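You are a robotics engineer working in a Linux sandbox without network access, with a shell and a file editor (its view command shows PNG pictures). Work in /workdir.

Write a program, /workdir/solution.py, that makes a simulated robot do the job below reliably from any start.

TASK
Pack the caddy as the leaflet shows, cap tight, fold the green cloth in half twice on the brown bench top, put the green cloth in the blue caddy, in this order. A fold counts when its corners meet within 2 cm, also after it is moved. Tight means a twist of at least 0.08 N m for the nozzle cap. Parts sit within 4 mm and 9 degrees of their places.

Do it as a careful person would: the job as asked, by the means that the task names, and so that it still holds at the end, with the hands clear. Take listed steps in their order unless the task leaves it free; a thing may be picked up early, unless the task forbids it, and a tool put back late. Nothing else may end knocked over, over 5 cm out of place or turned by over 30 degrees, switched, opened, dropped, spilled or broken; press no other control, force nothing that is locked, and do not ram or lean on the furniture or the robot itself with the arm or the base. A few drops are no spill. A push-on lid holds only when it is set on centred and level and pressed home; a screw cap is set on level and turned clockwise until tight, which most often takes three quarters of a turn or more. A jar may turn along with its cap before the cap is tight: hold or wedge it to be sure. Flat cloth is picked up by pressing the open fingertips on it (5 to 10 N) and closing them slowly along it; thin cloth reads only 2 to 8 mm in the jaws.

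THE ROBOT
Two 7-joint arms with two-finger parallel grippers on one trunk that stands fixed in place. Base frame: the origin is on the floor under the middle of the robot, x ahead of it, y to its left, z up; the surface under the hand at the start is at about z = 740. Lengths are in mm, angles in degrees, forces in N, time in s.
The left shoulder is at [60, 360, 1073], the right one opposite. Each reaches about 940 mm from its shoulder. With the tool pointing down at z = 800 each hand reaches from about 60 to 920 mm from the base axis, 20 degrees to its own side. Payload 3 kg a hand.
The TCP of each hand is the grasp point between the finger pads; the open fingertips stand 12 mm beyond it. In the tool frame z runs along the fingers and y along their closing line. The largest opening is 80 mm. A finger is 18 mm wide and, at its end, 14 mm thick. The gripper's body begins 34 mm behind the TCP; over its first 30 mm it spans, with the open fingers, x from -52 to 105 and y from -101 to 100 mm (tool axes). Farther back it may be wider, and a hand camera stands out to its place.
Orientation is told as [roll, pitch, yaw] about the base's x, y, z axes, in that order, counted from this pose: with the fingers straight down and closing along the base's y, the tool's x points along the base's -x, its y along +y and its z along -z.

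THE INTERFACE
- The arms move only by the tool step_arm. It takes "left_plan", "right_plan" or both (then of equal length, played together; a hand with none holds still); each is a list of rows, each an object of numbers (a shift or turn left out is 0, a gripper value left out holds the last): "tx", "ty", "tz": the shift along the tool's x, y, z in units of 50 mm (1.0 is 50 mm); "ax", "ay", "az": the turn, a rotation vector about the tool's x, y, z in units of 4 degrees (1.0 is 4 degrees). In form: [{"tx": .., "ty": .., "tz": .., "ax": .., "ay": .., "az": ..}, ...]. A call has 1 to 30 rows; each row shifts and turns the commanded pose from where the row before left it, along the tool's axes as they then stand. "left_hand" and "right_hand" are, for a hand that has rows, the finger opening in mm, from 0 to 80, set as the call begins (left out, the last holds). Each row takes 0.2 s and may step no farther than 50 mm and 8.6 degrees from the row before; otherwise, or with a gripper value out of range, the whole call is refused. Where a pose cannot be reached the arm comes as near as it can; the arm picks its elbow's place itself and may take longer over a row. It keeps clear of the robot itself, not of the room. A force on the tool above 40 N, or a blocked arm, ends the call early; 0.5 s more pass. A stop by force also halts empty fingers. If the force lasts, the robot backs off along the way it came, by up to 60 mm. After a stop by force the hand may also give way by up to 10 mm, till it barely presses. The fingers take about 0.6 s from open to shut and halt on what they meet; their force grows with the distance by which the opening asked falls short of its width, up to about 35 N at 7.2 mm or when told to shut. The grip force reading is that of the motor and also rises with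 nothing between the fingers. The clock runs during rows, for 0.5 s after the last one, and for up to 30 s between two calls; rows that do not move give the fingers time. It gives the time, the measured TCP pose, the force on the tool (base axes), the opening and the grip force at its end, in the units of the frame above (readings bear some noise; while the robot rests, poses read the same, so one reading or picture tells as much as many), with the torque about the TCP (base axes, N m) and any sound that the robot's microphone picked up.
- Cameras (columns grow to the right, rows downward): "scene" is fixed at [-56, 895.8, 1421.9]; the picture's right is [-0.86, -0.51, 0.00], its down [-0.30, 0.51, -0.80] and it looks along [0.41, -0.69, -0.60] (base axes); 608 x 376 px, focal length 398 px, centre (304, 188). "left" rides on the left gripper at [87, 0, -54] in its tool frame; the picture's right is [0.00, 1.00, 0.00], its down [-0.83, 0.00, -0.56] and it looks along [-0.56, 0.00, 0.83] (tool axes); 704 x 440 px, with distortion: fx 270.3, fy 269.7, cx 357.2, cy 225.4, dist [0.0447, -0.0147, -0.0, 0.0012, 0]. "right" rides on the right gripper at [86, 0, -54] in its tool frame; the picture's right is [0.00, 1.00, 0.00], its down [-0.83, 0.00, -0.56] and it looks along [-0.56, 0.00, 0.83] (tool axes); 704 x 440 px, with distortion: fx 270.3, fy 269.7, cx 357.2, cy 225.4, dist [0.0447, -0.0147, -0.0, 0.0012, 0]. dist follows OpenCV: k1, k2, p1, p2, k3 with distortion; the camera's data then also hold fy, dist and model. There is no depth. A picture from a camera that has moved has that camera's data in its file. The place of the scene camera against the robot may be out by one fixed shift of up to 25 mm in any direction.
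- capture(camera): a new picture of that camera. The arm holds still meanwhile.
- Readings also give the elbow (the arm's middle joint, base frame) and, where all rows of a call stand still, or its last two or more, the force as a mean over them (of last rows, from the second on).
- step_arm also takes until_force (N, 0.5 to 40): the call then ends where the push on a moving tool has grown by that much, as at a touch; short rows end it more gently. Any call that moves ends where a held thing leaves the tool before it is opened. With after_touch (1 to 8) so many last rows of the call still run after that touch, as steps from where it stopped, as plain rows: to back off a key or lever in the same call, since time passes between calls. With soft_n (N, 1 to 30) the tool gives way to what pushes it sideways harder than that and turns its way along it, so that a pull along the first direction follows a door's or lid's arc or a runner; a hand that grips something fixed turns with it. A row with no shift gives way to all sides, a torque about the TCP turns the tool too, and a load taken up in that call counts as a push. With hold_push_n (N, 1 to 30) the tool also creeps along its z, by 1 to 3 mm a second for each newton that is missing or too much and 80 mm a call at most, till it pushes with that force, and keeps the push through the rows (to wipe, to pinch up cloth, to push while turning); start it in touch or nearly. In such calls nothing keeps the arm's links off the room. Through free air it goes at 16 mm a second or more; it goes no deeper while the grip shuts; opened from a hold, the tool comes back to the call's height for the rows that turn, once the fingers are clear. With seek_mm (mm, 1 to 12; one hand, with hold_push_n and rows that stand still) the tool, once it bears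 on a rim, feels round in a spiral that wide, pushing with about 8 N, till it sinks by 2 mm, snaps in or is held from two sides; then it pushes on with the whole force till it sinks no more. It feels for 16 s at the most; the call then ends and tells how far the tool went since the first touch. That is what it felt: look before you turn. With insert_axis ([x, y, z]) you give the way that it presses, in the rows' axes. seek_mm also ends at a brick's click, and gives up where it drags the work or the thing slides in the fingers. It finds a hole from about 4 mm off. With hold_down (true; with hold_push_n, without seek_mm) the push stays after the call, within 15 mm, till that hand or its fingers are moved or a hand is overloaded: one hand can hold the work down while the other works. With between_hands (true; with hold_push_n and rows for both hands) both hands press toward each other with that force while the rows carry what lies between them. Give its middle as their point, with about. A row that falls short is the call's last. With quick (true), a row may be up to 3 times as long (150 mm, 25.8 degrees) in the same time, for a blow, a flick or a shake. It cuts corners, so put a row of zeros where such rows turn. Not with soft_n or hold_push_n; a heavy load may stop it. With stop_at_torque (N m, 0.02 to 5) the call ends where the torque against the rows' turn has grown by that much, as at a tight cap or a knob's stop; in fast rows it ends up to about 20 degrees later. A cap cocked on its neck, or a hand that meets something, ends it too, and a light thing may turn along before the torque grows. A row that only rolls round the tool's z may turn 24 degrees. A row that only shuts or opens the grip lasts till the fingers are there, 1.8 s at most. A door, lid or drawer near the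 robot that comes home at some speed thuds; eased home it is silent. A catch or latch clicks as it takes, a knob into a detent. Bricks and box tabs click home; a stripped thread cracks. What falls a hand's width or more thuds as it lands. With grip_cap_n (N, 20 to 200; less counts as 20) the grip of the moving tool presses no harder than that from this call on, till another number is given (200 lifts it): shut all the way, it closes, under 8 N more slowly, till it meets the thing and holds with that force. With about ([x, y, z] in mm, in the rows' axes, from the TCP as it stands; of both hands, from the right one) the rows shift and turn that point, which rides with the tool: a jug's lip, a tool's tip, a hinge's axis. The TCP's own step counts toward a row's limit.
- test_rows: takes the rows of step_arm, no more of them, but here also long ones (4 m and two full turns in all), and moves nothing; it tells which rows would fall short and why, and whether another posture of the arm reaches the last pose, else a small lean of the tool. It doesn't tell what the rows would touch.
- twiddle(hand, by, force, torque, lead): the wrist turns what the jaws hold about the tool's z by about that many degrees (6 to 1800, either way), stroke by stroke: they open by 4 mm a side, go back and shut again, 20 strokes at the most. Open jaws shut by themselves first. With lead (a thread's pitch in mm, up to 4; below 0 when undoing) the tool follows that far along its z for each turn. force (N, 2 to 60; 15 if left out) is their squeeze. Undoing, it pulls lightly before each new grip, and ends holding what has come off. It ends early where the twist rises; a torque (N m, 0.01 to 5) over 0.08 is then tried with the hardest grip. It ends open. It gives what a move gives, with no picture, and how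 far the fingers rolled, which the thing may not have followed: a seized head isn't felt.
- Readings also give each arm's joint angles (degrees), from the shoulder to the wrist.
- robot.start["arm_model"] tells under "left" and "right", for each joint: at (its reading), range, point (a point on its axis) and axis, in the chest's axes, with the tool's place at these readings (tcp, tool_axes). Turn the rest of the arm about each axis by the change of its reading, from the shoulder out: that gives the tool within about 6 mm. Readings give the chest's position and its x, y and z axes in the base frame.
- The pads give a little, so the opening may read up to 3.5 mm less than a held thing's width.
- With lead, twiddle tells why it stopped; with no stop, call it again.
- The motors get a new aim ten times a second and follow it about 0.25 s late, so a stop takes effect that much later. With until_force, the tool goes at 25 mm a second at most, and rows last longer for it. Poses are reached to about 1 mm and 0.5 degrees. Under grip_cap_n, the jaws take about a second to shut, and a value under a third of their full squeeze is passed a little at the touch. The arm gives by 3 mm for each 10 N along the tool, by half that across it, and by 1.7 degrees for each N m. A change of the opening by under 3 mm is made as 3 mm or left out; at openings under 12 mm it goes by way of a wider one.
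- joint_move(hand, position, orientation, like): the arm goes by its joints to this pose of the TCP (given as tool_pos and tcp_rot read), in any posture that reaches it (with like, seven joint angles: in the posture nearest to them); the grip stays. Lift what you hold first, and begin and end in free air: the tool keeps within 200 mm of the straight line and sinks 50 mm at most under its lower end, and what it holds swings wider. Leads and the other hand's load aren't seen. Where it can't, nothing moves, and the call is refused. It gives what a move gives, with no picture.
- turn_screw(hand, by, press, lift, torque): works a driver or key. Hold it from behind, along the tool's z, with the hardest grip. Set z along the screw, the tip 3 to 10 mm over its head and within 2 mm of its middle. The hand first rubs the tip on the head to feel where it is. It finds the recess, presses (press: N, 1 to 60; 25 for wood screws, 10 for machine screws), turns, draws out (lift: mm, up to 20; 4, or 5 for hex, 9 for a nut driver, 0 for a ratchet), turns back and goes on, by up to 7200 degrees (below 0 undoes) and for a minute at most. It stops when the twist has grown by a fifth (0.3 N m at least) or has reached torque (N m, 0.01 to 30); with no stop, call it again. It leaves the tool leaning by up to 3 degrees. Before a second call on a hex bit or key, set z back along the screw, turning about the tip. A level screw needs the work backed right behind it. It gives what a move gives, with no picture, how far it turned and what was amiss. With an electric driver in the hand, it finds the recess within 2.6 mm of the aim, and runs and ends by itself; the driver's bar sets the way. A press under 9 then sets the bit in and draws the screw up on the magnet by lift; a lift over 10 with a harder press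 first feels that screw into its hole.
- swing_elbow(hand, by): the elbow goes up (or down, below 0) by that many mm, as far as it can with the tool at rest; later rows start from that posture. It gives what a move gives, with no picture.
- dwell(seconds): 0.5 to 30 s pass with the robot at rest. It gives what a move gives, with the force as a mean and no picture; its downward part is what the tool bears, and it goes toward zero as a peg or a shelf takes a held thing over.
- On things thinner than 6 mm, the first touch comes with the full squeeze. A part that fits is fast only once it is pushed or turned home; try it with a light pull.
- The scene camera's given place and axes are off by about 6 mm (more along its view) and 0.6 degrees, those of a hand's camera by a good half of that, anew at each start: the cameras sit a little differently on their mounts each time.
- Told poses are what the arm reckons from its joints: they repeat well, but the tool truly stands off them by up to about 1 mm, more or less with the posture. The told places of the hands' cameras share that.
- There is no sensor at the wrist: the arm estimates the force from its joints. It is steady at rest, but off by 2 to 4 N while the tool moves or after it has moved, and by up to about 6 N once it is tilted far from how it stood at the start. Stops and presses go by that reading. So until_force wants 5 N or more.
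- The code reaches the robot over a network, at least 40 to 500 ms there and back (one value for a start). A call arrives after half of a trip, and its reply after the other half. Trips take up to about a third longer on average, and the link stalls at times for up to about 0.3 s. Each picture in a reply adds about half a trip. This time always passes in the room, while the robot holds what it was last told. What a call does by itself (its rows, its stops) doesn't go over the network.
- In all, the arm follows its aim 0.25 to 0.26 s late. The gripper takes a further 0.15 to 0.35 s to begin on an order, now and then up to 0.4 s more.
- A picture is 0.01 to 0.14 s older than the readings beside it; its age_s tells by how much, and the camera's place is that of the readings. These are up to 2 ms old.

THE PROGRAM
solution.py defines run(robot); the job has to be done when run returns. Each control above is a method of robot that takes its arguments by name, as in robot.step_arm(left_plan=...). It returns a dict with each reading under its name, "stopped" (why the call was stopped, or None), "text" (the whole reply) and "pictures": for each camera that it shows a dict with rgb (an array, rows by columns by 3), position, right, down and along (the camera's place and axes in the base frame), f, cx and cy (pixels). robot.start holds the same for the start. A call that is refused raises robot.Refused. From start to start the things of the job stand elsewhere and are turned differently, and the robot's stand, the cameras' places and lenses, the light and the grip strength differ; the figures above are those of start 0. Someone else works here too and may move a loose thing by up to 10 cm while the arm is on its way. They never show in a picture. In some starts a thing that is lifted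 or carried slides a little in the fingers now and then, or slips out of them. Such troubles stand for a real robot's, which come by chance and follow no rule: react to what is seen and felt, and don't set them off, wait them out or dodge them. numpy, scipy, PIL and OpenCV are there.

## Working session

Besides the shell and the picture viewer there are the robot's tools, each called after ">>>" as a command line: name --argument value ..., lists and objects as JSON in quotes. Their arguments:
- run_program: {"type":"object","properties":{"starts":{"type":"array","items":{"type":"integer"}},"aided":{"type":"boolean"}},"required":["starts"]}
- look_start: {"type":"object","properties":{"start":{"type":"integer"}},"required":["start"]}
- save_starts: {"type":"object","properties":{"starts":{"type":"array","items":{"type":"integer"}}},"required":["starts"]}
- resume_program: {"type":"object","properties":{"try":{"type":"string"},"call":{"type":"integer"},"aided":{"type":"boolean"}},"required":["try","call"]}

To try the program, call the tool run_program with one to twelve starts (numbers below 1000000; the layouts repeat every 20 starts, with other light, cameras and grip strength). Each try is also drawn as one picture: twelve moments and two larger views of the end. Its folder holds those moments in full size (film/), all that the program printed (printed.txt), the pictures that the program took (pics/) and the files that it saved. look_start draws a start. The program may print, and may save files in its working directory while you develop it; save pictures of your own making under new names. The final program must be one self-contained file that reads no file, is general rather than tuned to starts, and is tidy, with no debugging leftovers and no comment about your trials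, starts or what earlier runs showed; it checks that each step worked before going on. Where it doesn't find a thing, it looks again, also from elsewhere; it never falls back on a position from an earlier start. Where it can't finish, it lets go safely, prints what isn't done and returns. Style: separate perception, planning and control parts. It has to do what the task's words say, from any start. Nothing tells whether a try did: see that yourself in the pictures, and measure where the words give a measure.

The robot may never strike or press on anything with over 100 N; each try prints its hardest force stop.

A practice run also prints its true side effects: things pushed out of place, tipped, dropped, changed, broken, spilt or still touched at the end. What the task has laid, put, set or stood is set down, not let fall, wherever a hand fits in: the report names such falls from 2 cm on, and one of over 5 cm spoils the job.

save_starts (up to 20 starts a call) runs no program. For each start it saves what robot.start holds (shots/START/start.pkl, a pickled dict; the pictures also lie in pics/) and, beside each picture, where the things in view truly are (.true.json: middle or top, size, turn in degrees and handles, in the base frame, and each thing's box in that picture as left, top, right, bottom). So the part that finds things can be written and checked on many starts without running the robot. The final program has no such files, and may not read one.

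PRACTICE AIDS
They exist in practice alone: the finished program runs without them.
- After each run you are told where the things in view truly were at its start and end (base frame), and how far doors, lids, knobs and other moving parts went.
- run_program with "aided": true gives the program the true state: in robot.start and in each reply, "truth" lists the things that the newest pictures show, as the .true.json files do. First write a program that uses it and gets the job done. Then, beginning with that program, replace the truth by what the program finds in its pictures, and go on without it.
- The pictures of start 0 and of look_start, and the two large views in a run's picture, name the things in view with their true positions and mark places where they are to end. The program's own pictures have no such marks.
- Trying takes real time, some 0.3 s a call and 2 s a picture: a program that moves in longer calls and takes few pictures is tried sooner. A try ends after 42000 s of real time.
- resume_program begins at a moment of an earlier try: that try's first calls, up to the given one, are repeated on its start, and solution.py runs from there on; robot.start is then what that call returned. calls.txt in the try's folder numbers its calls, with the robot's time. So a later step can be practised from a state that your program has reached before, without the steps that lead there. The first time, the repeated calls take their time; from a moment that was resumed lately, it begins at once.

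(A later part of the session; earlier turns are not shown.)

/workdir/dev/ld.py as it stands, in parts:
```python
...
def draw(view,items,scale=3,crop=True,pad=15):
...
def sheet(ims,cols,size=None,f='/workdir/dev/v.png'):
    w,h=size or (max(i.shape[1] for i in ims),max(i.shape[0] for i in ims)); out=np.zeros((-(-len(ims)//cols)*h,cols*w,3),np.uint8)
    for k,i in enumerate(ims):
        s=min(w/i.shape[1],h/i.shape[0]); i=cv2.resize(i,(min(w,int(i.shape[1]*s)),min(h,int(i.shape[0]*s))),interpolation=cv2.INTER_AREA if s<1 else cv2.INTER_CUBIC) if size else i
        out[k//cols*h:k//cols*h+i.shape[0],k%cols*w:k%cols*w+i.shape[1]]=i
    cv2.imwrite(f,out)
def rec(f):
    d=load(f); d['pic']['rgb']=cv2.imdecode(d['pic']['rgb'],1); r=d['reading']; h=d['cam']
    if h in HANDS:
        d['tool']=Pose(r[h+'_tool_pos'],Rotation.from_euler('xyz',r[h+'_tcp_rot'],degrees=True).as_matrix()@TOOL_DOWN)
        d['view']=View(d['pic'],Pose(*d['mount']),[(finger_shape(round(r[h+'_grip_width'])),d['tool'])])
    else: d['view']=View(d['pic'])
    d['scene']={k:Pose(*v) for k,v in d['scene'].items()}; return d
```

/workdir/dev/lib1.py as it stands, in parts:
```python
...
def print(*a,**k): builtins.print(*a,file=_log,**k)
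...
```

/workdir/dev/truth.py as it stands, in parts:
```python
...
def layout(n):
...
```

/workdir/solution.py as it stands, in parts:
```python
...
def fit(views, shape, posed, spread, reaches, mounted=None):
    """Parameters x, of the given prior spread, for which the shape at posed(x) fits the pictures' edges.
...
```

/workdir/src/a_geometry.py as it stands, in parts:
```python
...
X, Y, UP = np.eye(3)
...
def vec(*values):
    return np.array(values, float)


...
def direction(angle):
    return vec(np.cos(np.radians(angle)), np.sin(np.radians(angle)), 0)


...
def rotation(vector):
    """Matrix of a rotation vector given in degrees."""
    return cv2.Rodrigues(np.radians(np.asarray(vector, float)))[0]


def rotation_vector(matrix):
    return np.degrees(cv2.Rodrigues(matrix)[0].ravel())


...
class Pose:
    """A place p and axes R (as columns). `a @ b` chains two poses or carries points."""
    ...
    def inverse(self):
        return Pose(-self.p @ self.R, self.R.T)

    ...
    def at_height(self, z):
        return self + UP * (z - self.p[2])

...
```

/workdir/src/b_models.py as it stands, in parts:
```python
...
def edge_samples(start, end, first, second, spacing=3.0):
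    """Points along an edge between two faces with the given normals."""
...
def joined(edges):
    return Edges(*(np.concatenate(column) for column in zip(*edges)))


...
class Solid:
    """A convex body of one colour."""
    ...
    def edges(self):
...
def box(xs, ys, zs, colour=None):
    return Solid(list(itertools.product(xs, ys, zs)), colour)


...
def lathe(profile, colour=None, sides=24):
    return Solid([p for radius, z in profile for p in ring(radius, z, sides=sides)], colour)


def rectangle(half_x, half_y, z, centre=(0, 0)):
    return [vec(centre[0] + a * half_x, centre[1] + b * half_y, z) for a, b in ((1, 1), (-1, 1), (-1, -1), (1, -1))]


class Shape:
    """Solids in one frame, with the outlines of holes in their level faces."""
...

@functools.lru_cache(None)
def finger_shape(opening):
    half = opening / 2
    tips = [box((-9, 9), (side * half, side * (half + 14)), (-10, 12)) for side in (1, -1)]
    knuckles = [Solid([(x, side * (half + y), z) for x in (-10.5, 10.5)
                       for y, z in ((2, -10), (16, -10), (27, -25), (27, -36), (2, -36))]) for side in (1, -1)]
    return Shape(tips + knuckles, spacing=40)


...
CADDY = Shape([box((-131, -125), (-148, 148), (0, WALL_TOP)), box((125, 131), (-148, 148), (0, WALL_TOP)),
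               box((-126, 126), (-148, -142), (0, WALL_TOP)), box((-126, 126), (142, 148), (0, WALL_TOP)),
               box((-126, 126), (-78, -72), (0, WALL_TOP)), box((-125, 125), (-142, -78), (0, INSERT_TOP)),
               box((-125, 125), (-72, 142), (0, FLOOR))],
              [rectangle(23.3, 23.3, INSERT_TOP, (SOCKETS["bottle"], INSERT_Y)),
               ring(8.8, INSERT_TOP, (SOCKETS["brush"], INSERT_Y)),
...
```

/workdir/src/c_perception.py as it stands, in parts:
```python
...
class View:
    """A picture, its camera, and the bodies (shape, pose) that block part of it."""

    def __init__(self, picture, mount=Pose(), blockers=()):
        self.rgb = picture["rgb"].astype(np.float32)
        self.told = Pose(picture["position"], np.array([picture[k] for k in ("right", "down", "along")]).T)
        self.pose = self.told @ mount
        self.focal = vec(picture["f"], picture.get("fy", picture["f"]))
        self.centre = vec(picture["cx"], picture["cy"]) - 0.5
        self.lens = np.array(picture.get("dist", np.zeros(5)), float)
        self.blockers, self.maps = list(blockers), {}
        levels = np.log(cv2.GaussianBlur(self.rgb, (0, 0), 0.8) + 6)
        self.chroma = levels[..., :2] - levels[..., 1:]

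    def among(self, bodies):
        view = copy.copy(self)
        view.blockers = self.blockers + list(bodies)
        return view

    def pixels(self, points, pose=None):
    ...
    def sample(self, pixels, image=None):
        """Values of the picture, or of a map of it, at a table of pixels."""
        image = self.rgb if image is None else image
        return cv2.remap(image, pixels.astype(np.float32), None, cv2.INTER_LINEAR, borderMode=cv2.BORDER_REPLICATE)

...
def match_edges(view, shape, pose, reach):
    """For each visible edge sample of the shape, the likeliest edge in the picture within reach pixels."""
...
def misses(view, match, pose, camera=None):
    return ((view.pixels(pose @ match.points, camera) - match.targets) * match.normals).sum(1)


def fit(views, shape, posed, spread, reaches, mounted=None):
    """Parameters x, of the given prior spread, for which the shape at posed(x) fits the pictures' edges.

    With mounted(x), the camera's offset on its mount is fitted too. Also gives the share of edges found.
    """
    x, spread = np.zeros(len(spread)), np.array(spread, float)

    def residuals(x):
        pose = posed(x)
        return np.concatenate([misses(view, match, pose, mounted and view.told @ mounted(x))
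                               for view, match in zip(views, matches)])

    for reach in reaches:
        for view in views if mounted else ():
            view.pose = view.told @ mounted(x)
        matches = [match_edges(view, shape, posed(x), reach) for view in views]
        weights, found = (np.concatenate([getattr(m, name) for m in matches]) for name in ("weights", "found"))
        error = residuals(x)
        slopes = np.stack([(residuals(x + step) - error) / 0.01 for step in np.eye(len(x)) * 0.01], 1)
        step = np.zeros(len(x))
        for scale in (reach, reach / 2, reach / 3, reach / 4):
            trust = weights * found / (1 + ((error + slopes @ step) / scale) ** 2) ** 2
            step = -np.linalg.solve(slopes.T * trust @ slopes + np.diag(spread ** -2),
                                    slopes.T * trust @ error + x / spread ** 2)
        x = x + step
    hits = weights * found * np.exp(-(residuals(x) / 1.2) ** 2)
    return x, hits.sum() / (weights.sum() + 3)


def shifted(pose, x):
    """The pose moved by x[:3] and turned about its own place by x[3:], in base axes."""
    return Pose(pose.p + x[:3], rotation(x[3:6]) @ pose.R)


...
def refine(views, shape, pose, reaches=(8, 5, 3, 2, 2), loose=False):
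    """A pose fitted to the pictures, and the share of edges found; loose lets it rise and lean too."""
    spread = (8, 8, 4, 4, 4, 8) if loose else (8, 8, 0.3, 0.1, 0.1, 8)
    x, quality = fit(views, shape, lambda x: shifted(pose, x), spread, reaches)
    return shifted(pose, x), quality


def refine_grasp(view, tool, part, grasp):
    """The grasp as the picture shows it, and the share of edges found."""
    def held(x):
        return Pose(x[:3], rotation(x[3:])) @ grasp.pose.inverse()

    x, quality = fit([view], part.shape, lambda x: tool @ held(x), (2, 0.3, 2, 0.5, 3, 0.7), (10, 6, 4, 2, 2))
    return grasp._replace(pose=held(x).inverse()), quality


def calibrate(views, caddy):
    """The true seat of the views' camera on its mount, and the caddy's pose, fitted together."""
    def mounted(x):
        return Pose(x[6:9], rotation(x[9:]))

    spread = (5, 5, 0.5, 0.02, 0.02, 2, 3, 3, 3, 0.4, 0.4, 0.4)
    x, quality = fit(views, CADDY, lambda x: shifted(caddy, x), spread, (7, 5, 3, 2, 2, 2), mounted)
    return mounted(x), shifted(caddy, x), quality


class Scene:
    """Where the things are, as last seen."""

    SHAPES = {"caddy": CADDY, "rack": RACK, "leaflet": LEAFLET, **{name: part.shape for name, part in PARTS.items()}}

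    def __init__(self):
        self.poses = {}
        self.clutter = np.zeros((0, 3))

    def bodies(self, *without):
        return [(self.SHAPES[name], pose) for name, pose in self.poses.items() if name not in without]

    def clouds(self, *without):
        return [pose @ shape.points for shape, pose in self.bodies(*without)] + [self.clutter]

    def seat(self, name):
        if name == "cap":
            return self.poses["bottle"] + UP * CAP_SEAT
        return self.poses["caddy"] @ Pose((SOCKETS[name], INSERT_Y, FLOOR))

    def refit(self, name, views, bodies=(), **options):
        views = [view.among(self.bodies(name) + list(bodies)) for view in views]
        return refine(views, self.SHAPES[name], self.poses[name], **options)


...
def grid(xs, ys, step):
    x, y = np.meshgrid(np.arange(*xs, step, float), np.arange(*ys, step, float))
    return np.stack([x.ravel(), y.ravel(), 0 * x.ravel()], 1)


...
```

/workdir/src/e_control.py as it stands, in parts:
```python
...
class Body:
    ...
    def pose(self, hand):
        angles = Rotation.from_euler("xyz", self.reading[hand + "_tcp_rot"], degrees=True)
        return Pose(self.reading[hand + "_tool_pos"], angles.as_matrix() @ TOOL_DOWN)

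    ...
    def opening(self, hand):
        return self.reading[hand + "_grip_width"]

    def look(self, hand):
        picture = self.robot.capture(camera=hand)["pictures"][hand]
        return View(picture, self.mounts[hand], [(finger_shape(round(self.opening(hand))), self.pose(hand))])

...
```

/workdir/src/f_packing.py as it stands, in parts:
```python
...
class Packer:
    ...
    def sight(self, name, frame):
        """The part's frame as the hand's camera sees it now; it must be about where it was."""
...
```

View /workdir/dev/v.png

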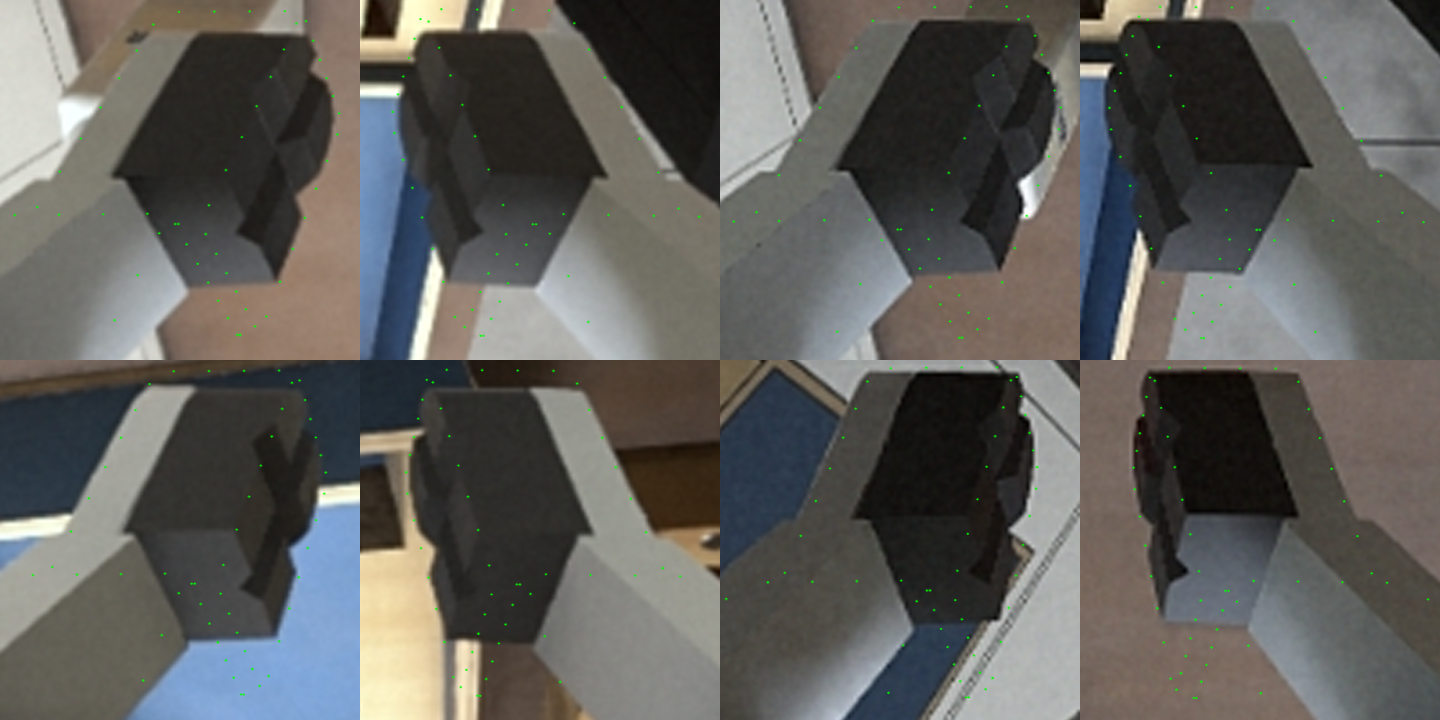

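```bash
cd /workdir; cat > dev/t8.py <<'E'
exec(open('/workdir/dev/ld.py').read())
exec(open('/workdir/dev/truth.py').read())
R=[]; B=Shape([box((-9,9),(-5,5),(-9,9))]); ims=[]
for n in range(201,210):
  for ks in ((1,2,3,4),(5,6,7,8)):
    W=layout(n); ds=[rec(f'runs/036_start{n}/v00{k}.pkl') for k in ks]; views=[d['view'] for d in ds]
    m,caddy,q=calibrate(views,W['caddy']); 
    if q<.8: continue
    out=[]
    for side in (1,-1):
        vs=[]
        for d in ds:
            v=copy.copy(d['view']); v.blockers=[]; v.pose=d['tool'].inverse()@v.pose; vs.append(v)
        posed=lambda x: Pose(vec(0,side*(45.5+x[1]),0)+x[:3]*[1,0,1],np.diag(1+x[3:]/[9,5,9]))
        x,qq=fit(vs,B,posed,(.05,2,2,2,2,2),(5,4,3,2,2,2)); out.append(x)
        if n in (201,204) and ks[0]==1: ims.append(draw(vs[0],[(B,posed(x))],6))
    R.append(np.mean(out,0)); print(n,ks[0],m.p,round(q,2),*out,round(qq,2))
print(np.median(R,0),np.std(R,0)); sheet(ims,4,(350,400))
E
python3 dev/t8.py
```

```text
201 5 [-6.19  0.38  4.03] 0.85 [ 0.    0.63 -0.67 -0.5   2.16  0.81] [-0.   -0.47  0.17 -1.14 -0.13  0.67] 0.3
202 1 [-2.41  0.29 -4.98] 0.82 [ 0.   -0.67  0.74 -1.28  0.05  1.01] [-0.   -0.42 -0.19 -1.03  0.1   0.73] 0.31
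202 5 [-2.62 -0.73  0.68] 0.91 [-0.   -1.09  0.6  -0.41 -0.2   0.81] [ 0.    0.16  0.79 -1.32  0.35  1.12] 0.29
203 1 [ 1.54 -3.54 -2.26] 0.82 [-0.   -0.48  0.06 -0.83  0.2   0.76] [-0.   -0.8   0.32 -0.92  0.03  0.08] 0.24
203 5 [ 0.02  1.93 -9.7 ] 0.81 [ 0.   -0.2   0.99 -0.71 -0.18  1.26] [ 0.   -0.65  1.04 -1.39  0.3   0.92] 0.34
204 1 [-2.4   1.29 -3.42] 0.86 [-0.   -0.74 -0.34 -0.2  -0.57  0.27] [ 0.    0.75  1.76 -0.45  0.1   2.71] 0.31
205 1 [ 1.3   2.27 -0.08] 0.83 [ 0.   -0.12  1.63 -0.79  0.23  0.84] [ 0.   -0.32  0.77  0.27 -0.21  0.06] 0.2
205 5 [2.82 0.79 3.77] 0.9 [-0.   -1.06 -0.34  0.79 -0.87  0.1 ] [ 0.    1.15  1.04 -1.56  0.58  0.32] 0.31
206 1 [2.36 2.09 2.73] 0.86 [ 0.   -0.36  1.09 -0.97  0.13  1.37] [-0.   -0.88  0.56 -0.7  -0.16  1.34] 0.3
206 5 [0.53 0.42 1.71] 0.85 [ 0.    0.3   0.62 -1.76  0.36  0.73] [-0.   -1.76 -0.42 -0.6  -0.22  0.82] 0.29
207 1 [-0.54 -3.68  1.33] 0.87 [ 0.   -0.19  0.86  0.3  -0.06  0.92] [ 0.   -0.4   0.35 -0.52 -0.15  1.11] 0.26
207 5 [0.35 2.47 2.36] 0.88 [ 0.    0.41  0.11 -0.21  0.66 -0.03] [ 0.    0.51  0.54 -0.93 -0.05  0.19] 0.26
208 1 [1.73 2.11 3.05] 0.86 [ 0.   -0.47  1.16 -1.6   0.42  0.96] [ 0.   -0.26  0.75 -1.51  0.32  0.91] 0.33
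208 5 [0.06 1.24 0.77] 0.85 [-0.   -1.18 -0.1  -1.34  0.16  0.03] [-0.   -0.53  0.21 -1.17 -0.08 -0.  ] 0.25
209 1 [-0.86  1.56 -0.3 ] 0.86 [-0.   -1.13  0.81 -0.33 -0.21  0.53] [ 0.    0.09  1.24 -1.37  0.38  0.91] 0.34
209 5 [-2.36  0.76  2.97] 0.81 [ 0.    0.73  1.33 -1.05  0.24  0.63] [-0.   -0.32  0.32 -0.46 -0.05  0.43] 0.29
[ 0.   -0.39  0.65 -0.84  0.07  0.76] [0.   0.36 0.4  0.38 0.27 0.41]
```

View /workdir/dev/v.png

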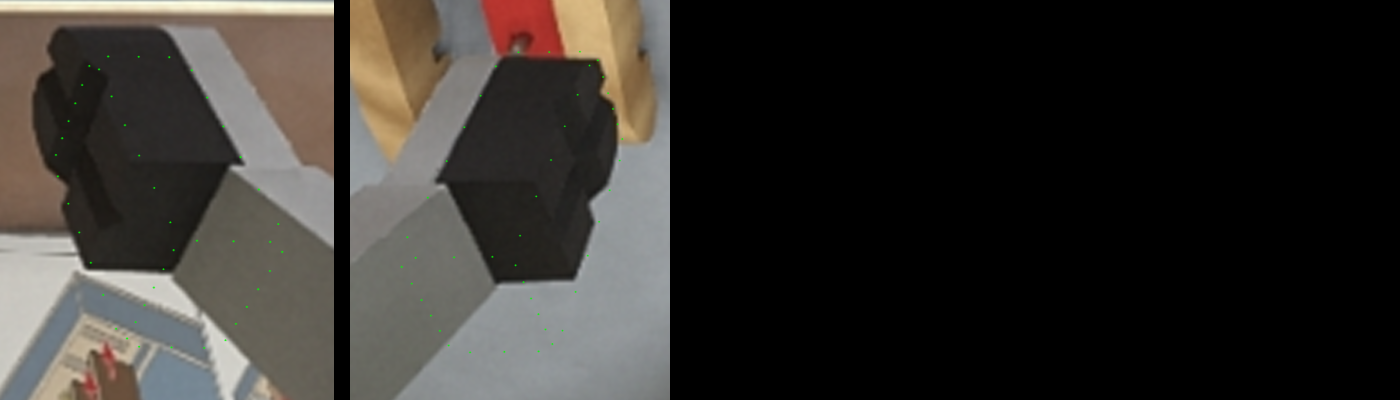

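```bash
cd /workdir; cat > dev/t9.py <<'E'
exec(open('/workdir/dev/ld.py').read())
exec(open('/workdir/dev/truth.py').read())
ims=[]
for n in (202,205,206,207,208,209):
    W=layout(n); ds=[rec(f'runs/036_start{n}/v00{k}.pkl') for k in (1,2,3,4)]; views=[d['view'] for d in ds]
    m,caddy,q=calibrate(views,W['caddy']); d=ds[0]; v=copy.copy(d['view']); v.pose=d['tool'].inverse()@v.pose
    img=np.mean([w.rgb for w in views],0)
    # nominal camera resample on plane x=9
    y,z=np.meshgrid(np.arange(-62,-32,.1),np.arange(14,-30,-.1)); P=np.stack([0*y+9,y,z],-1)
    ims.append((v.sample(v.pixels(P),img.astype(np.float32))*1.6).clip(0,255)[...,::-1].astype(np.uint8).copy())
    for k in range(-30,15,5): cv2.putText(ims[-1],'-%d'%k if k>=0 else '- %d'%k,(0,int((14-k)*10)+4),0,.35,(0,0,255))
    for k in range(-60,-30,5): cv2.line(ims[-1],((k+62)*10,0),((k+62)*10,12),(0,0,255))
sheet(ims,6,(230,338))
E
python3 dev/t9.py
```

```text
(no output)
```

View /workdir/dev/v.png

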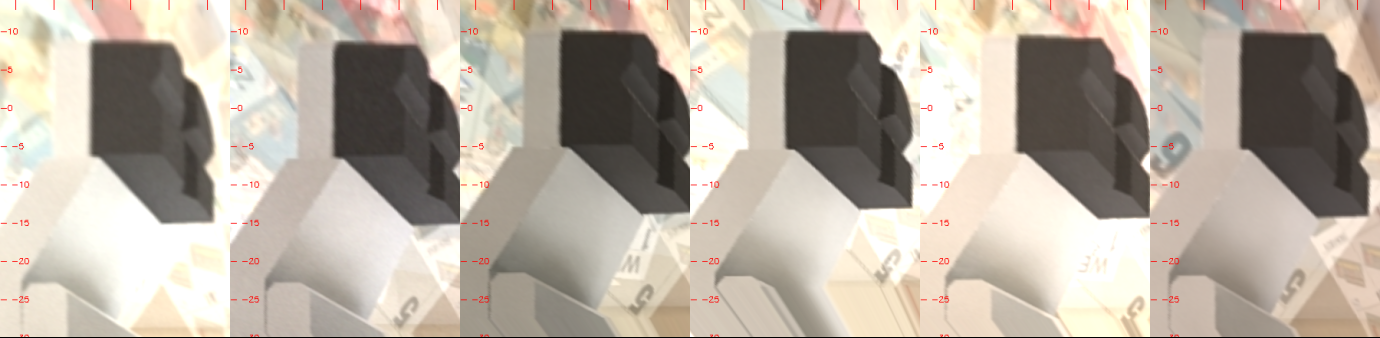

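```bash
cd /workdir; sed -i 's/B=Shape(\[box((-9,9),(-5,5),(-9,9))\])/B=Shape([box((-16.7,0),(-4.8,4.8),(-7.5,7.5))],spacing=1)/; s/Pose(vec(0,side\*(45.5+x\[1\]),0)+x\[:3\]\*\[1,0,1\],np.diag(1+x\[3:\]\/\[9,5,9\]))/Pose(vec(9,side*(44.5+x[1]),1.9)+x[:3]*[1,0,1],np.diag(1+x[3:]\/[16.7,4.8,7.5]))/' dev/t8.py; python3 dev/t8.py | tail -8
```

```text
206 5 [0.53 0.42 1.71] 0.85 [ 0.    0.63 -0.35  0.82 -0.41 -0.07] [-0.   -1.13 -0.55  0.24  0.05  0.1 ] 0.41
207 1 [-0.54 -3.68  1.33] 0.87 [ 0.   -0.03  1.64  0.72 -0.21  0.57] [ 0.    0.18  0.84  0.82 -0.27 -0.06] 0.38
207 5 [0.35 2.47 2.36] 0.88 [-0.   -2.15 -0.21  1.79 -0.54 -0.42] [-0.    0.76 -0.43 -0.89  0.08 -0.03] 0.37
208 1 [1.73 2.11 3.05] 0.86 [ 0.   -0.24  0.36  0.9  -0.4   0.19] [ 0.    0.41  0.24  1.13 -0.29  0.16] 0.47
208 5 [0.06 1.24 0.77] 0.85 [-0.   -0.58 -0.54  0.9  -0.31  0.6 ] [-0.   -0.26 -1.15  0.48 -0.18  0.02] 0.4
209 1 [-0.86  1.56 -0.3 ] 0.86 [ 0.   -0.32  0.74  0.64 -0.03  0.42] [ 0.    0.6   0.68  1.18 -0.08 -0.13] 0.44
209 5 [-2.36  0.76  2.97] 0.81 [0.   1.17 0.45 0.3  0.15 0.32] [ 0.    0.41  0.13  1.95 -0.13 -0.15] 0.39
[ 0.   -0.02  0.3   0.74 -0.23  0.16] [0.   0.37 0.87 0.44 0.24 0.23]
```

View /workdir/dev/v.png

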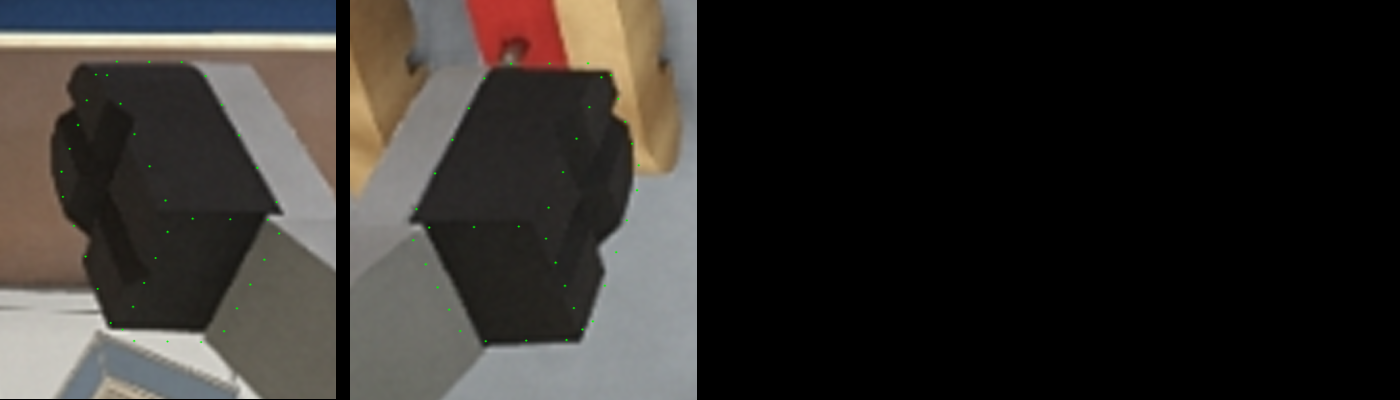

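```bash
cd /workdir; python3 - <<'E'
p='src/b_models.py'; s=open(p).read()
s=s.replace('''@functools.lru_cache(None)
def hand_shape''','''class FingerMarks:
    """The crisp edges of the wide open fingertips, which the hand's camera always has in sight."""

    LINES = (((9, 42, 9.6), (9, 53, 9.6)), ((9, 49.2, -5), (9, 49.2, 7)), ((9, 54, -5), (9, 54, 8)),
             ((-8, 41.5, -5.7), (-8, 47, -5.7)), ((-7, 48.2, -5.7), (8, 48.2, -5.7)))

    def visible_edges(self, eye):
        return joined([edge_samples(*np.multiply(line, (1, side, 1)), X, X, 1.5)
                       for line in self.LINES for side in (1, -1)])


@functools.lru_cache(None)
def hand_shape''')
open(p,'w').write(s)
E
cat > dev/t8.py <<'E'
exec(open('/workdir/dev/ld.py').read())
exec(open('/workdir/dev/truth.py').read())
R=[]; L=FingerMarks.LINES; N=[UP,Y,Y,X,Y]
for n in range(200,210):
  for ks in ((1,2,3,4),(5,6,7,8)):
    W=layout(n); ds=[rec(f'runs/036_start{n}/v00{k}.pkl') for k in ks]; views=[d['view'] for d in ds]
    m,caddy,q=calibrate(views,W['caddy']); 
    if q<.8: continue
    vs=[]
    for d in ds:
        v=copy.copy(d['view']); v.blockers=[]; v.pose=d['tool'].inverse()@v.pose; vs.append(v)
    F=FingerMarks(); x,qq=fit(vs,F,lambda x:Pose(x),(2,2,2),(6,4,3,2,2)); out=[]
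    for l,nn in zip(L,N):
        o=[]
        for side in (1,-1):
            class G: visible_edges=lambda s,e: edge_samples(*np.multiply(l,(1,side,1)),X,X,1.5)
            o.append(fit(vs,G(),lambda y:Pose(x+nn*[1,side,1]*y[0]),(2,),(3,2,2))[0][0])
        out.append(np.mean(o))
    R.append([*x,qq,*out])
print(np.median(R,0),'\n',np.std(R,0),len(R))
E
python3 dev/t8.py
```

```text
[ 0.16 -0.27 -0.18  0.59 -0.05  0.    0.06 -0.14 -0.03] 
 [0.7  0.73 0.68 0.05 0.15 0.07 0.1  0.15 0.12] 18
```

```bash
cd /workdir; python3 - <<'E'
p='src/c_perception.py'; s=open(p).read()
s=s.replace('''    """A picture, its camera, and the bodies (shape, pose) that block part of it."""

    def __init__(self, picture, mount=Pose(), blockers=()):
        self.rgb = picture["rgb"].astype(np.float32)
''','''    """A picture from a hand's camera, and the bodies (shape, pose) that block part of it."""

    def __init__(self, picture, mount, tool, opening):
        self.rgb, self.tool = picture["rgb"].astype(np.float32), tool
''')
s=s.replace("self.blockers, self.maps = list(blockers), {}","self.blockers, self.maps = [(finger_shape(round(opening)), tool)], {}")
s=s.replace('''    def among(self, bodies):
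        view = copy.copy(self)
        view.blockers = self.blockers + list(bodies)
''','''    def among(self, bodies, fingers=True):
        view = copy.copy(self)
        view.blockers = self.blockers * fingers + list(bodies)
''')
s=s.replace('''def fit(views, shape, posed, spread, reaches, mounted=None):
    """Parameters x, of the given prior spread, for which the shape at posed(x) fits the pictures' edges.
''','''def fit(sights, spread, reaches, mounted=None):
    """Parameters x, of the given prior spread, for which each sight (view, shape, posed(x)) fits the picture's edges.
''')
s=s.replace('''        pose = posed(x)
        return np.concatenate([misses(view, match, pose, mounted and view.told @ mounted(x))
                               for view, match in zip(views, matches)])

    for reach in reaches:
        for view in views if mounted else ():
            view.pose = view.told @ mounted(x)
        matches = [match_edges(view, shape, posed(x), reach) for view in views]
''','''        return np.concatenate([misses(view, match, posed(x), mounted and view.told @ mounted(x))
                               for (view, _, posed), match in zip(sights, matches)])

    for reach in reaches:
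        for view, _, _ in sights if mounted else ():
            view.pose = view.told @ mounted(x)
        matches = [match_edges(view, shape, posed(x), reach) for view, shape, posed in sights]
''')
s=s.replace("fit(views, shape, lambda x: shifted(pose, x), spread, reaches)","fit([(view, shape, lambda x: shifted(pose, x)) for view in views], spread, reaches)")
s=s.replace("fit([view], part.shape, lambda x: tool @ held(x), (2,","fit([(view, part.shape, lambda x: tool @ held(x))], (2,")
i=s.index('def calibrate'); j=s.index('class Scene')
s=s[:i]+'''def calibrate(views, caddy, bodies=()):
    """The true seat of the views' camera on its mount, and the caddy's pose, fitted together."""
    def mounted(x):
        return start @ Pose(x[:3], rotation(x[3:6]))

    fingers = [(view.among([], fingers=False), FingerMarks(), lambda x, view=view: view.tool) for view in views]
    guesses = []
    for shift in itertools.product((-3, 3), (-3, 3), (-5, 5)):
        start = Pose(shift)
        x, quality = fit(fingers, (4, 4, 6, 0.01, 0.01, 0.01), (10, 6, 3, 2), mounted)
        guesses.append((quality, mounted(x)))
    start = max(guesses, key=lambda guess: guess[0])[1]
    walls = [(view.among(bodies), CADDY, lambda x: shifted(caddy, x[6:])) for view in views]
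    spread = (1.5, 1.5, 1.5, 0.4, 0.4, 0.4, 5, 5, 0.5, 0.02, 0.02, 2)
    x, quality = fit(fingers + walls, spread, (8, 5, 3, 2, 2, 2), mounted)
    for view in views:
        view.pose = view.told @ mounted(x)
    return mounted(x), shifted(caddy, x[6:]), quality


'''+s[j:]
open(p,'w').write(s)
p='src/e_control.py'; s=open(p).read()
s=s.replace("[(finger_shape(round(self.opening(hand))), self.pose(hand))])","self.pose(hand), self.opening(hand))")
open(p,'w').write(s)
p='dev/ld.py'; s=open(p).read()
s=s.replace("[(finger_shape(round(r[h+'_grip_width'])),d['tool'])])","d['tool'],r[h+'_grip_width'])")
open(p,'w').write(s)
E
cat > dev/t8.py <<'E'
exec(open('/workdir/dev/ld.py').read())
exec(open('/workdir/dev/truth.py').read())
E=[]
for n in range(200,210):
  o=[]
  for ks in ((0,1,2,3,4),(5,6)):
    W=layout(n); views=[rec(f'runs/036_start{n}/v00{k}.pkl')['view'] for k in ks]; t=time.time()
    m,caddy,q=calibrate(views,W['caddy']+(3,-3,0)); o+=[m.p.round(1),rotation_vector(m.R),caddy.p-W['caddy'].p,round(q,2)]
  print(n,*o,round(time.time()-t,1))
E
python3 dev/t8.py
```

```text
200 [ 0.8 -1.6 -5.7] [-0.44 -0.18 -0.14] [0.8  0.33 0.5 ] 0.81 [-2.7  0.1  5.6] [0.03 0.01 0.26] [ 0.14 -0.31 -0.38] 0.88 0.2
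201 [-0.6 -0.9 -8.7] [ 0.13 -0.05 -0.45] [ 2.16 -0.79 -0.62] 0.78 [-3.4 -3.3  0.4] [-0.83 -0.19 -0.28] [ 1.72 -5.55  1.13] 0.59 0.2
202 [-1.8  0.5 -4.4] [ 0.16  0.53 -0.31] [-0.57 -1.5  -0.96] 0.78 [-1.7  0.   1.2] [ 0.28 -0.13  0.23] [-1.31 -0.41 -0.28] 0.88 0.2
203 [ 1.5 -3.9 -1.7] [-0.23  0.11 -0.17] [-0.67  0.39 -0.63] 0.78 [-0.3  2.8 -9.7] [0.3  0.02 0.24] [-0.28 -0.13 -0.3 ] 0.79 0.2
204 [-1.3  3.5 -3.9] [ 0.23 -0.07  0.02] [ 0.   -1.11 -0.9 ] 0.77 [0.1 1.6 6.4] [ 0.05 -0.44 -0.07] [-0.84  1.16 -0.65] 0.82 0.2
205 [ 0.8  1.9 -0.7] [ 0.08  0.36 -0.26] [-1.5   0.99  0.29] 0.78 [5.3 0.5 4.1] [ 0.29 -0.51  0.35] [-0.6   0.19  0.13] 0.87 0.2
206 [2.  2.6 2.4] [ 0.09 -0.17 -0.45] [ 0.46  0.56 -0.77] 0.82 [-1.3  0.3  2. ] [ 0.07 -0.06 -0.17] [ 0.91 -0.3  -0.42] 0.84 0.2
207 [-0.3 -3.   1.2] [ 0.06  0.13 -0.36] [-1.01 -0.51 -0.65] 0.83 [3.4 1.5 2. ] [ 0.02 -0.15  0.15] [-0.65 -0.15  0.38] 0.86 0.2
208 [1.7 2.3 3.5] [-0.13  0.17 -0.43] [-0.15  0.34 -0.57] 0.82 [0.7 0.5 1.7] [-0.04  0.05  0.57] [-0.05  0.45 -1.16] 0.83 0.2
209 [-0.3  2.  -0.2] [-0.12 -0.01  0.02] [-0.12 -0.23 -0.65] 0.83 [-1.5  1.4  4.6] [-0.06  0.02 -0.52] [-0.9  -5.92 -0.59] 0.6 0.2
```

```bash
cd /workdir; python3 - <<'E'
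p='src/c_perception.py'; s=open(p).read()
i=s.index('def calibrate'); j=s.index('class Scene')
s=s[:i]+'''def calibrate(views, caddy, bodies=()):
    """The true seat of the views' camera on its mount, the caddy's pose, and how well they fit the pictures."""
    def attempt(mount, pose, spread, reaches):
        def mounted(x):
            return mount @ Pose(x[:3], rotation(x[3:6]))

        sights = [(view.among([], fingers=False), FingerMarks(), lambda x, view=view: view.tool) for view in views]
        sights += [(view.among(bodies), CADDY, lambda x: shifted(pose, x[6:])) for view in views if pose]
        x, quality = fit(sights, spread, reaches, mounted)
        return mounted(x), pose and shifted(pose, x[6:]), quality

    mount = max((attempt(Pose(shift), None, (4, 4, 6, 0.01, 0.01, 0.01), (10, 6, 3, 2))
                 for shift in itertools.product((-3, 3), (-3, 3), (-5, 5))), key=lambda result: result[2])[0]
    spread = (1.5, 1.5, 1.5, 0.4, 0.4, 0.4, 5, 5, 0.5, 0.02, 0.02, 2)
    return max((attempt(mount, caddy + shift, spread, (6, 4, 3, 2, 2, 2)) for shift in grid((-5, 6), (-5, 6), 5)),
               key=lambda result: result[2])


'''+s[j:]
s=s.replace('''    def among(self''','''    def mounted(self, mount):
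        view = copy.copy(self)
        view.pose = self.told @ mount
        return view

    def among(self''')
open(p,'w').write(s)
E
python3 dev/t8.py | cut -c1-140 | awk '{print}' | head -3
cat > dev/t9.py <<'E'
exec(open('/workdir/dev/ld.py').read())
exec(open('/workdir/dev/truth.py').read())
D=[]
for n in (202,203,205,206,207,208):
    W=layout(n); views=[rec(f'runs/036_start{n}/v00{k}.pkl')['view'] for k in (1,2,3,4)]
    m,caddy,q=calibrate(views,W['caddy']); D.append(([v.mounted(m) for v in views],W,caddy))
C={}
for n in (3,4):
    W=layout(n); views=[rec(f'runs/035_start{n}/v00{k}.pkl')['view'] for k in (1,2,3,4)]
    m,caddy,q=calibrate(views,W['caddy'])
    for name,ks in (('bottle',(5,6)),('cap',(9,10)),('brush',(19,20) if n==4 else ())):
        if ks: C.setdefault(name,[]).append(([rec(f'runs/035_start{n}/v{k:03d}.pkl')['view'].mounted(m) for k in ks],W,caddy))
def block(half,radius,height,cut):
    arc = [direction(a) * radius + np.sign(direction(a // 90 * 90 + 45)) * (half - radius) for quarter in range(0, 360, 90) for a in quarter + vec(0, 30, 60, 89.9)]
    return Solid([p*(1-d/half)+UP*z for p in arc for z,d in ((0,cut),(cut*.3,cut*.3),(cut,0),(height-cut,0),(height-cut*.3,cut*.3),(height,cut))])
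M={'bottle':(lambda p:[block(*p[:4]),lathe([(p[4],p[2]),(p[5],p[6])]),lathe([(p[7],p[6]),(p[7],p[8])])],[22,4,79,3,20.5,12,93,11,108.5]),
 'cap':(lambda p:[lathe([(p[0],0),(p[0],p[1])]),lathe([(p[2],p[1]),(p[3],p[4])])],[15,16,4.5,2,40]),
 'brush':(lambda p:[lathe([(p[0],0),(p[0],p[1])]),lathe([(p[2],p[1]),(p[2],p[3])]),lathe([(p[2],p[3]),(p[4],p[5]),(p[6],p[7])])],[8,75,8,93,11,116,10,126]),
 'pencil':(lambda p:[box((-p[0],p[0]),(-p[1],p[1]),(0,p[2])),Solid(rectangle(p[3],p[4],p[2])+rectangle(p[5],p[6],p[7]))],[4,7,102,3.5,5,.5,1,122])}
name=sys.argv[1]; mk,p=M[name]; p=np.array(p,float); data=[]
for vs,W,c in D+C.get(name,[]):
    sc=Scene(); sc.poses=W; T=W[name]+(c.p-W['caddy'].p); vs=[v.among(sc.bodies(name,'leaflet')) for v in vs]; data.append([vs,refine(vs,Shape(mk(p),spacing=30),T,(5,4,3,2))[0]])
def score(p,keep=False):
    sh=Shape(mk(p),spacing=30); r=[refine(vs,sh,T,(2,2)) for vs,T in data]
    if keep:
        for d,x in zip(data,r): d[1]=x[0].at_height(d[1].p[2])
    return np.mean([x[1] for x in r])
best=score(p); print(best)
for step in (1.5,.7,.7,.3):
    for k in range(len(p)):
        for sg in (1,-1):
            for _ in range(4):
                q=p.copy(); q[k]+=sg*step*(1 if p[k]>30 else .6)
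                if q[k]<.2: break
                s=score(q)
                if s<=best+.001: break
                best,p=s,q
    best=score(p,True); print(name,round(best,3),p,flush=True)
E
(python3 dev/t9.py bottle; python3 dev/t9.py pencil) > /tmp/a.txt 2>&1 & (python3 dev/t9.py cap; python3 dev/t9.py brush) > /tmp/b.txt 2>&1; wait; cat /tmp/a.txt /tmp/b.txt
```

```text
200 [ 0.8 -1.6 -5.7] [-0.44 -0.18 -0.14] [0.8  0.32 0.5 ] 0.81 [-2.7  0.1  5.6] [0.04 0.   0.27] [ 0.11 -0.29 -0.38] 0.89 1.0
201 [-0.7 -0.9 -8.7] [ 0.13 -0.05 -0.46] [ 2.16 -0.79 -0.62] 0.78 [-3.4 -3.3  0.4] [-0.84 -0.2  -0.29] [ 1.73 -5.56  1.15] 0.59 1.0
202 [-1.8  0.5 -4.4] [ 0.16  0.53 -0.32] [-0.57 -1.5  -0.96] 0.78 [-1.7  0.   1.2] [ 0.28 -0.13  0.23] [-1.31 -0.42 -0.28] 0.88 1.0
0.5724906932191717
bottle 0.692 [ 22.    4.   83.5   3.   19.6  13.8  93.   11.  108.5]
bottle 0.705 [ 22.     4.42  83.5    3.42  19.6   13.8   93.    10.58 109.2 ]
bottle 0.708 [ 22.     4.42  83.5    3.42  19.6   13.8   93.    10.16 109.2 ]
bottle 0.709 [ 22.     4.6   83.5    3.42  19.6   13.8   93.    10.16 109.2 ]
0.6578850882271227
pencil 0.692 [  4.    7.  103.5   3.5   4.1   0.5   1.  122. ]
pencil 0.722 [  4.     6.58 104.2    3.5    3.68   0.5    0.58 122.  ]
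pencil 0.727 [  4.     6.58 104.2    3.92   3.68   0.5    0.58 121.3 ]
pencil 0.735 [  3.82   6.76 104.2    3.92   3.86   0.5    0.58 121.3 ]
0.7916927724378329
cap 0.792 [15.  16.   4.5  2.  40. ]
cap 0.792 [15.  16.   4.5  2.  40. ]
cap 0.793 [15.  16.   4.5  2.  40. ]
cap 0.804 [14.82 16.18  4.5   1.82 40.  ]
0.5847929866481556
brush 0.644 [  8.   72.    8.   97.5  11.  116.   10.  126. ]
brush 0.685 [  8.    72.     8.42  98.2   11.   116.7    9.58 126.  ]
brush 0.718 [  7.58  72.     8.42  98.2   11.42 116.7    9.58 126.  ]
brush 0.723 [  7.76  72.     8.42  98.2   11.42 116.7    9.58 126.  ]
```

```bash
cd /workdir; python3 - <<'E'
p='src/c_perception.py'; s=open(p).read()
s=s.replace('''    def attempt(mount, pose, spread, reaches):''','''    def attempt(views, mount, pose, spread, reaches):''')
s=s.replace('''    mount = max((attempt(Pose(shift), None, (4, 4, 6, 0.01, 0.01, 0.01), (10, 6, 3, 2))
                 for shift in itertools.product((-3, 3), (-3, 3), (-5, 5))), key=lambda result: result[2])[0]
    spread = (1.5, 1.5, 1.5, 0.4, 0.4, 0.4, 5, 5, 0.5, 0.02, 0.02, 2)
    return max((attempt(mount, caddy + shift, spread, (6, 4, 3, 2, 2, 2)) for shift in grid((-5, 6), (-5, 6), 5)),
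               key=lambda result: result[2])
''','''    mount = best_fit(attempt(views[:2], Pose(shift), None, (4, 4, 6, 0.01, 0.01, 0.01), (8, 5, 3, 2))
                     for shift in itertools.product((-6, -2, 2, 6), (-6, -2, 2, 6), (-7, 0, 7)))[0]
    spread = (1.5, 1.5, 1.5, 0.4, 0.4, 0.4, 5, 5, 0.5, 0.02, 0.02, 2)
    return best_fit(attempt(views, mount, caddy + shift, spread, (6, 4, 3, 2, 2, 2))
                    for shift in grid((-5, 6), (-5, 6), 5))
''')
s=s.replace('''def shifted(pose, x):''','''def best_fit(results):
    """Of results that end in a quality, the best one."""
    return max(results, key=lambda result: result[-1], default=(None, 0))


def shifted(pose, x):''')
open(p,'w').write(s)
E
python3 dev/t8.py | cut -c1-140 | sed -n '2p;10p'; sed -i 's/\[22,4,79,3,20.5,12,93,11,108.5\]/[22,4.5,84,3.5,20,11.5,96,10.5,110]/; s/for step in (1.5,.7,.7,.3)/for step in (.7,.4)/' dev/t9.py; python3 dev/t9.py bottle
```

```text
201 [-0.7 -0.9 -8.7] [ 0.13 -0.05 -0.46] [ 2.16 -0.79 -0.62] 0.78 [-5.8 -0.3  3.7] [ 0.05 -0.08 -0.24] [ 0.42 -0.55  0.18] 0.84 1.5
209 [-0.3  2.  -0.1] [-0.12 -0.    0.02] [-0.13 -0.24 -0.66] 0.83 [-0.3  1.5  4.2] [-0.12 -0.27 -0.09] [-1.12  0.15 -0.19] 0.88 1.6
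0.6900913242460733
bottle 0.714 [ 22.     4.5   84.7    3.92  19.58  11.5   95.3   10.5  110.  ]
bottle 0.716 [ 22.     4.26  84.7    3.92  19.58  11.5   95.3   10.5  110.  ]
```

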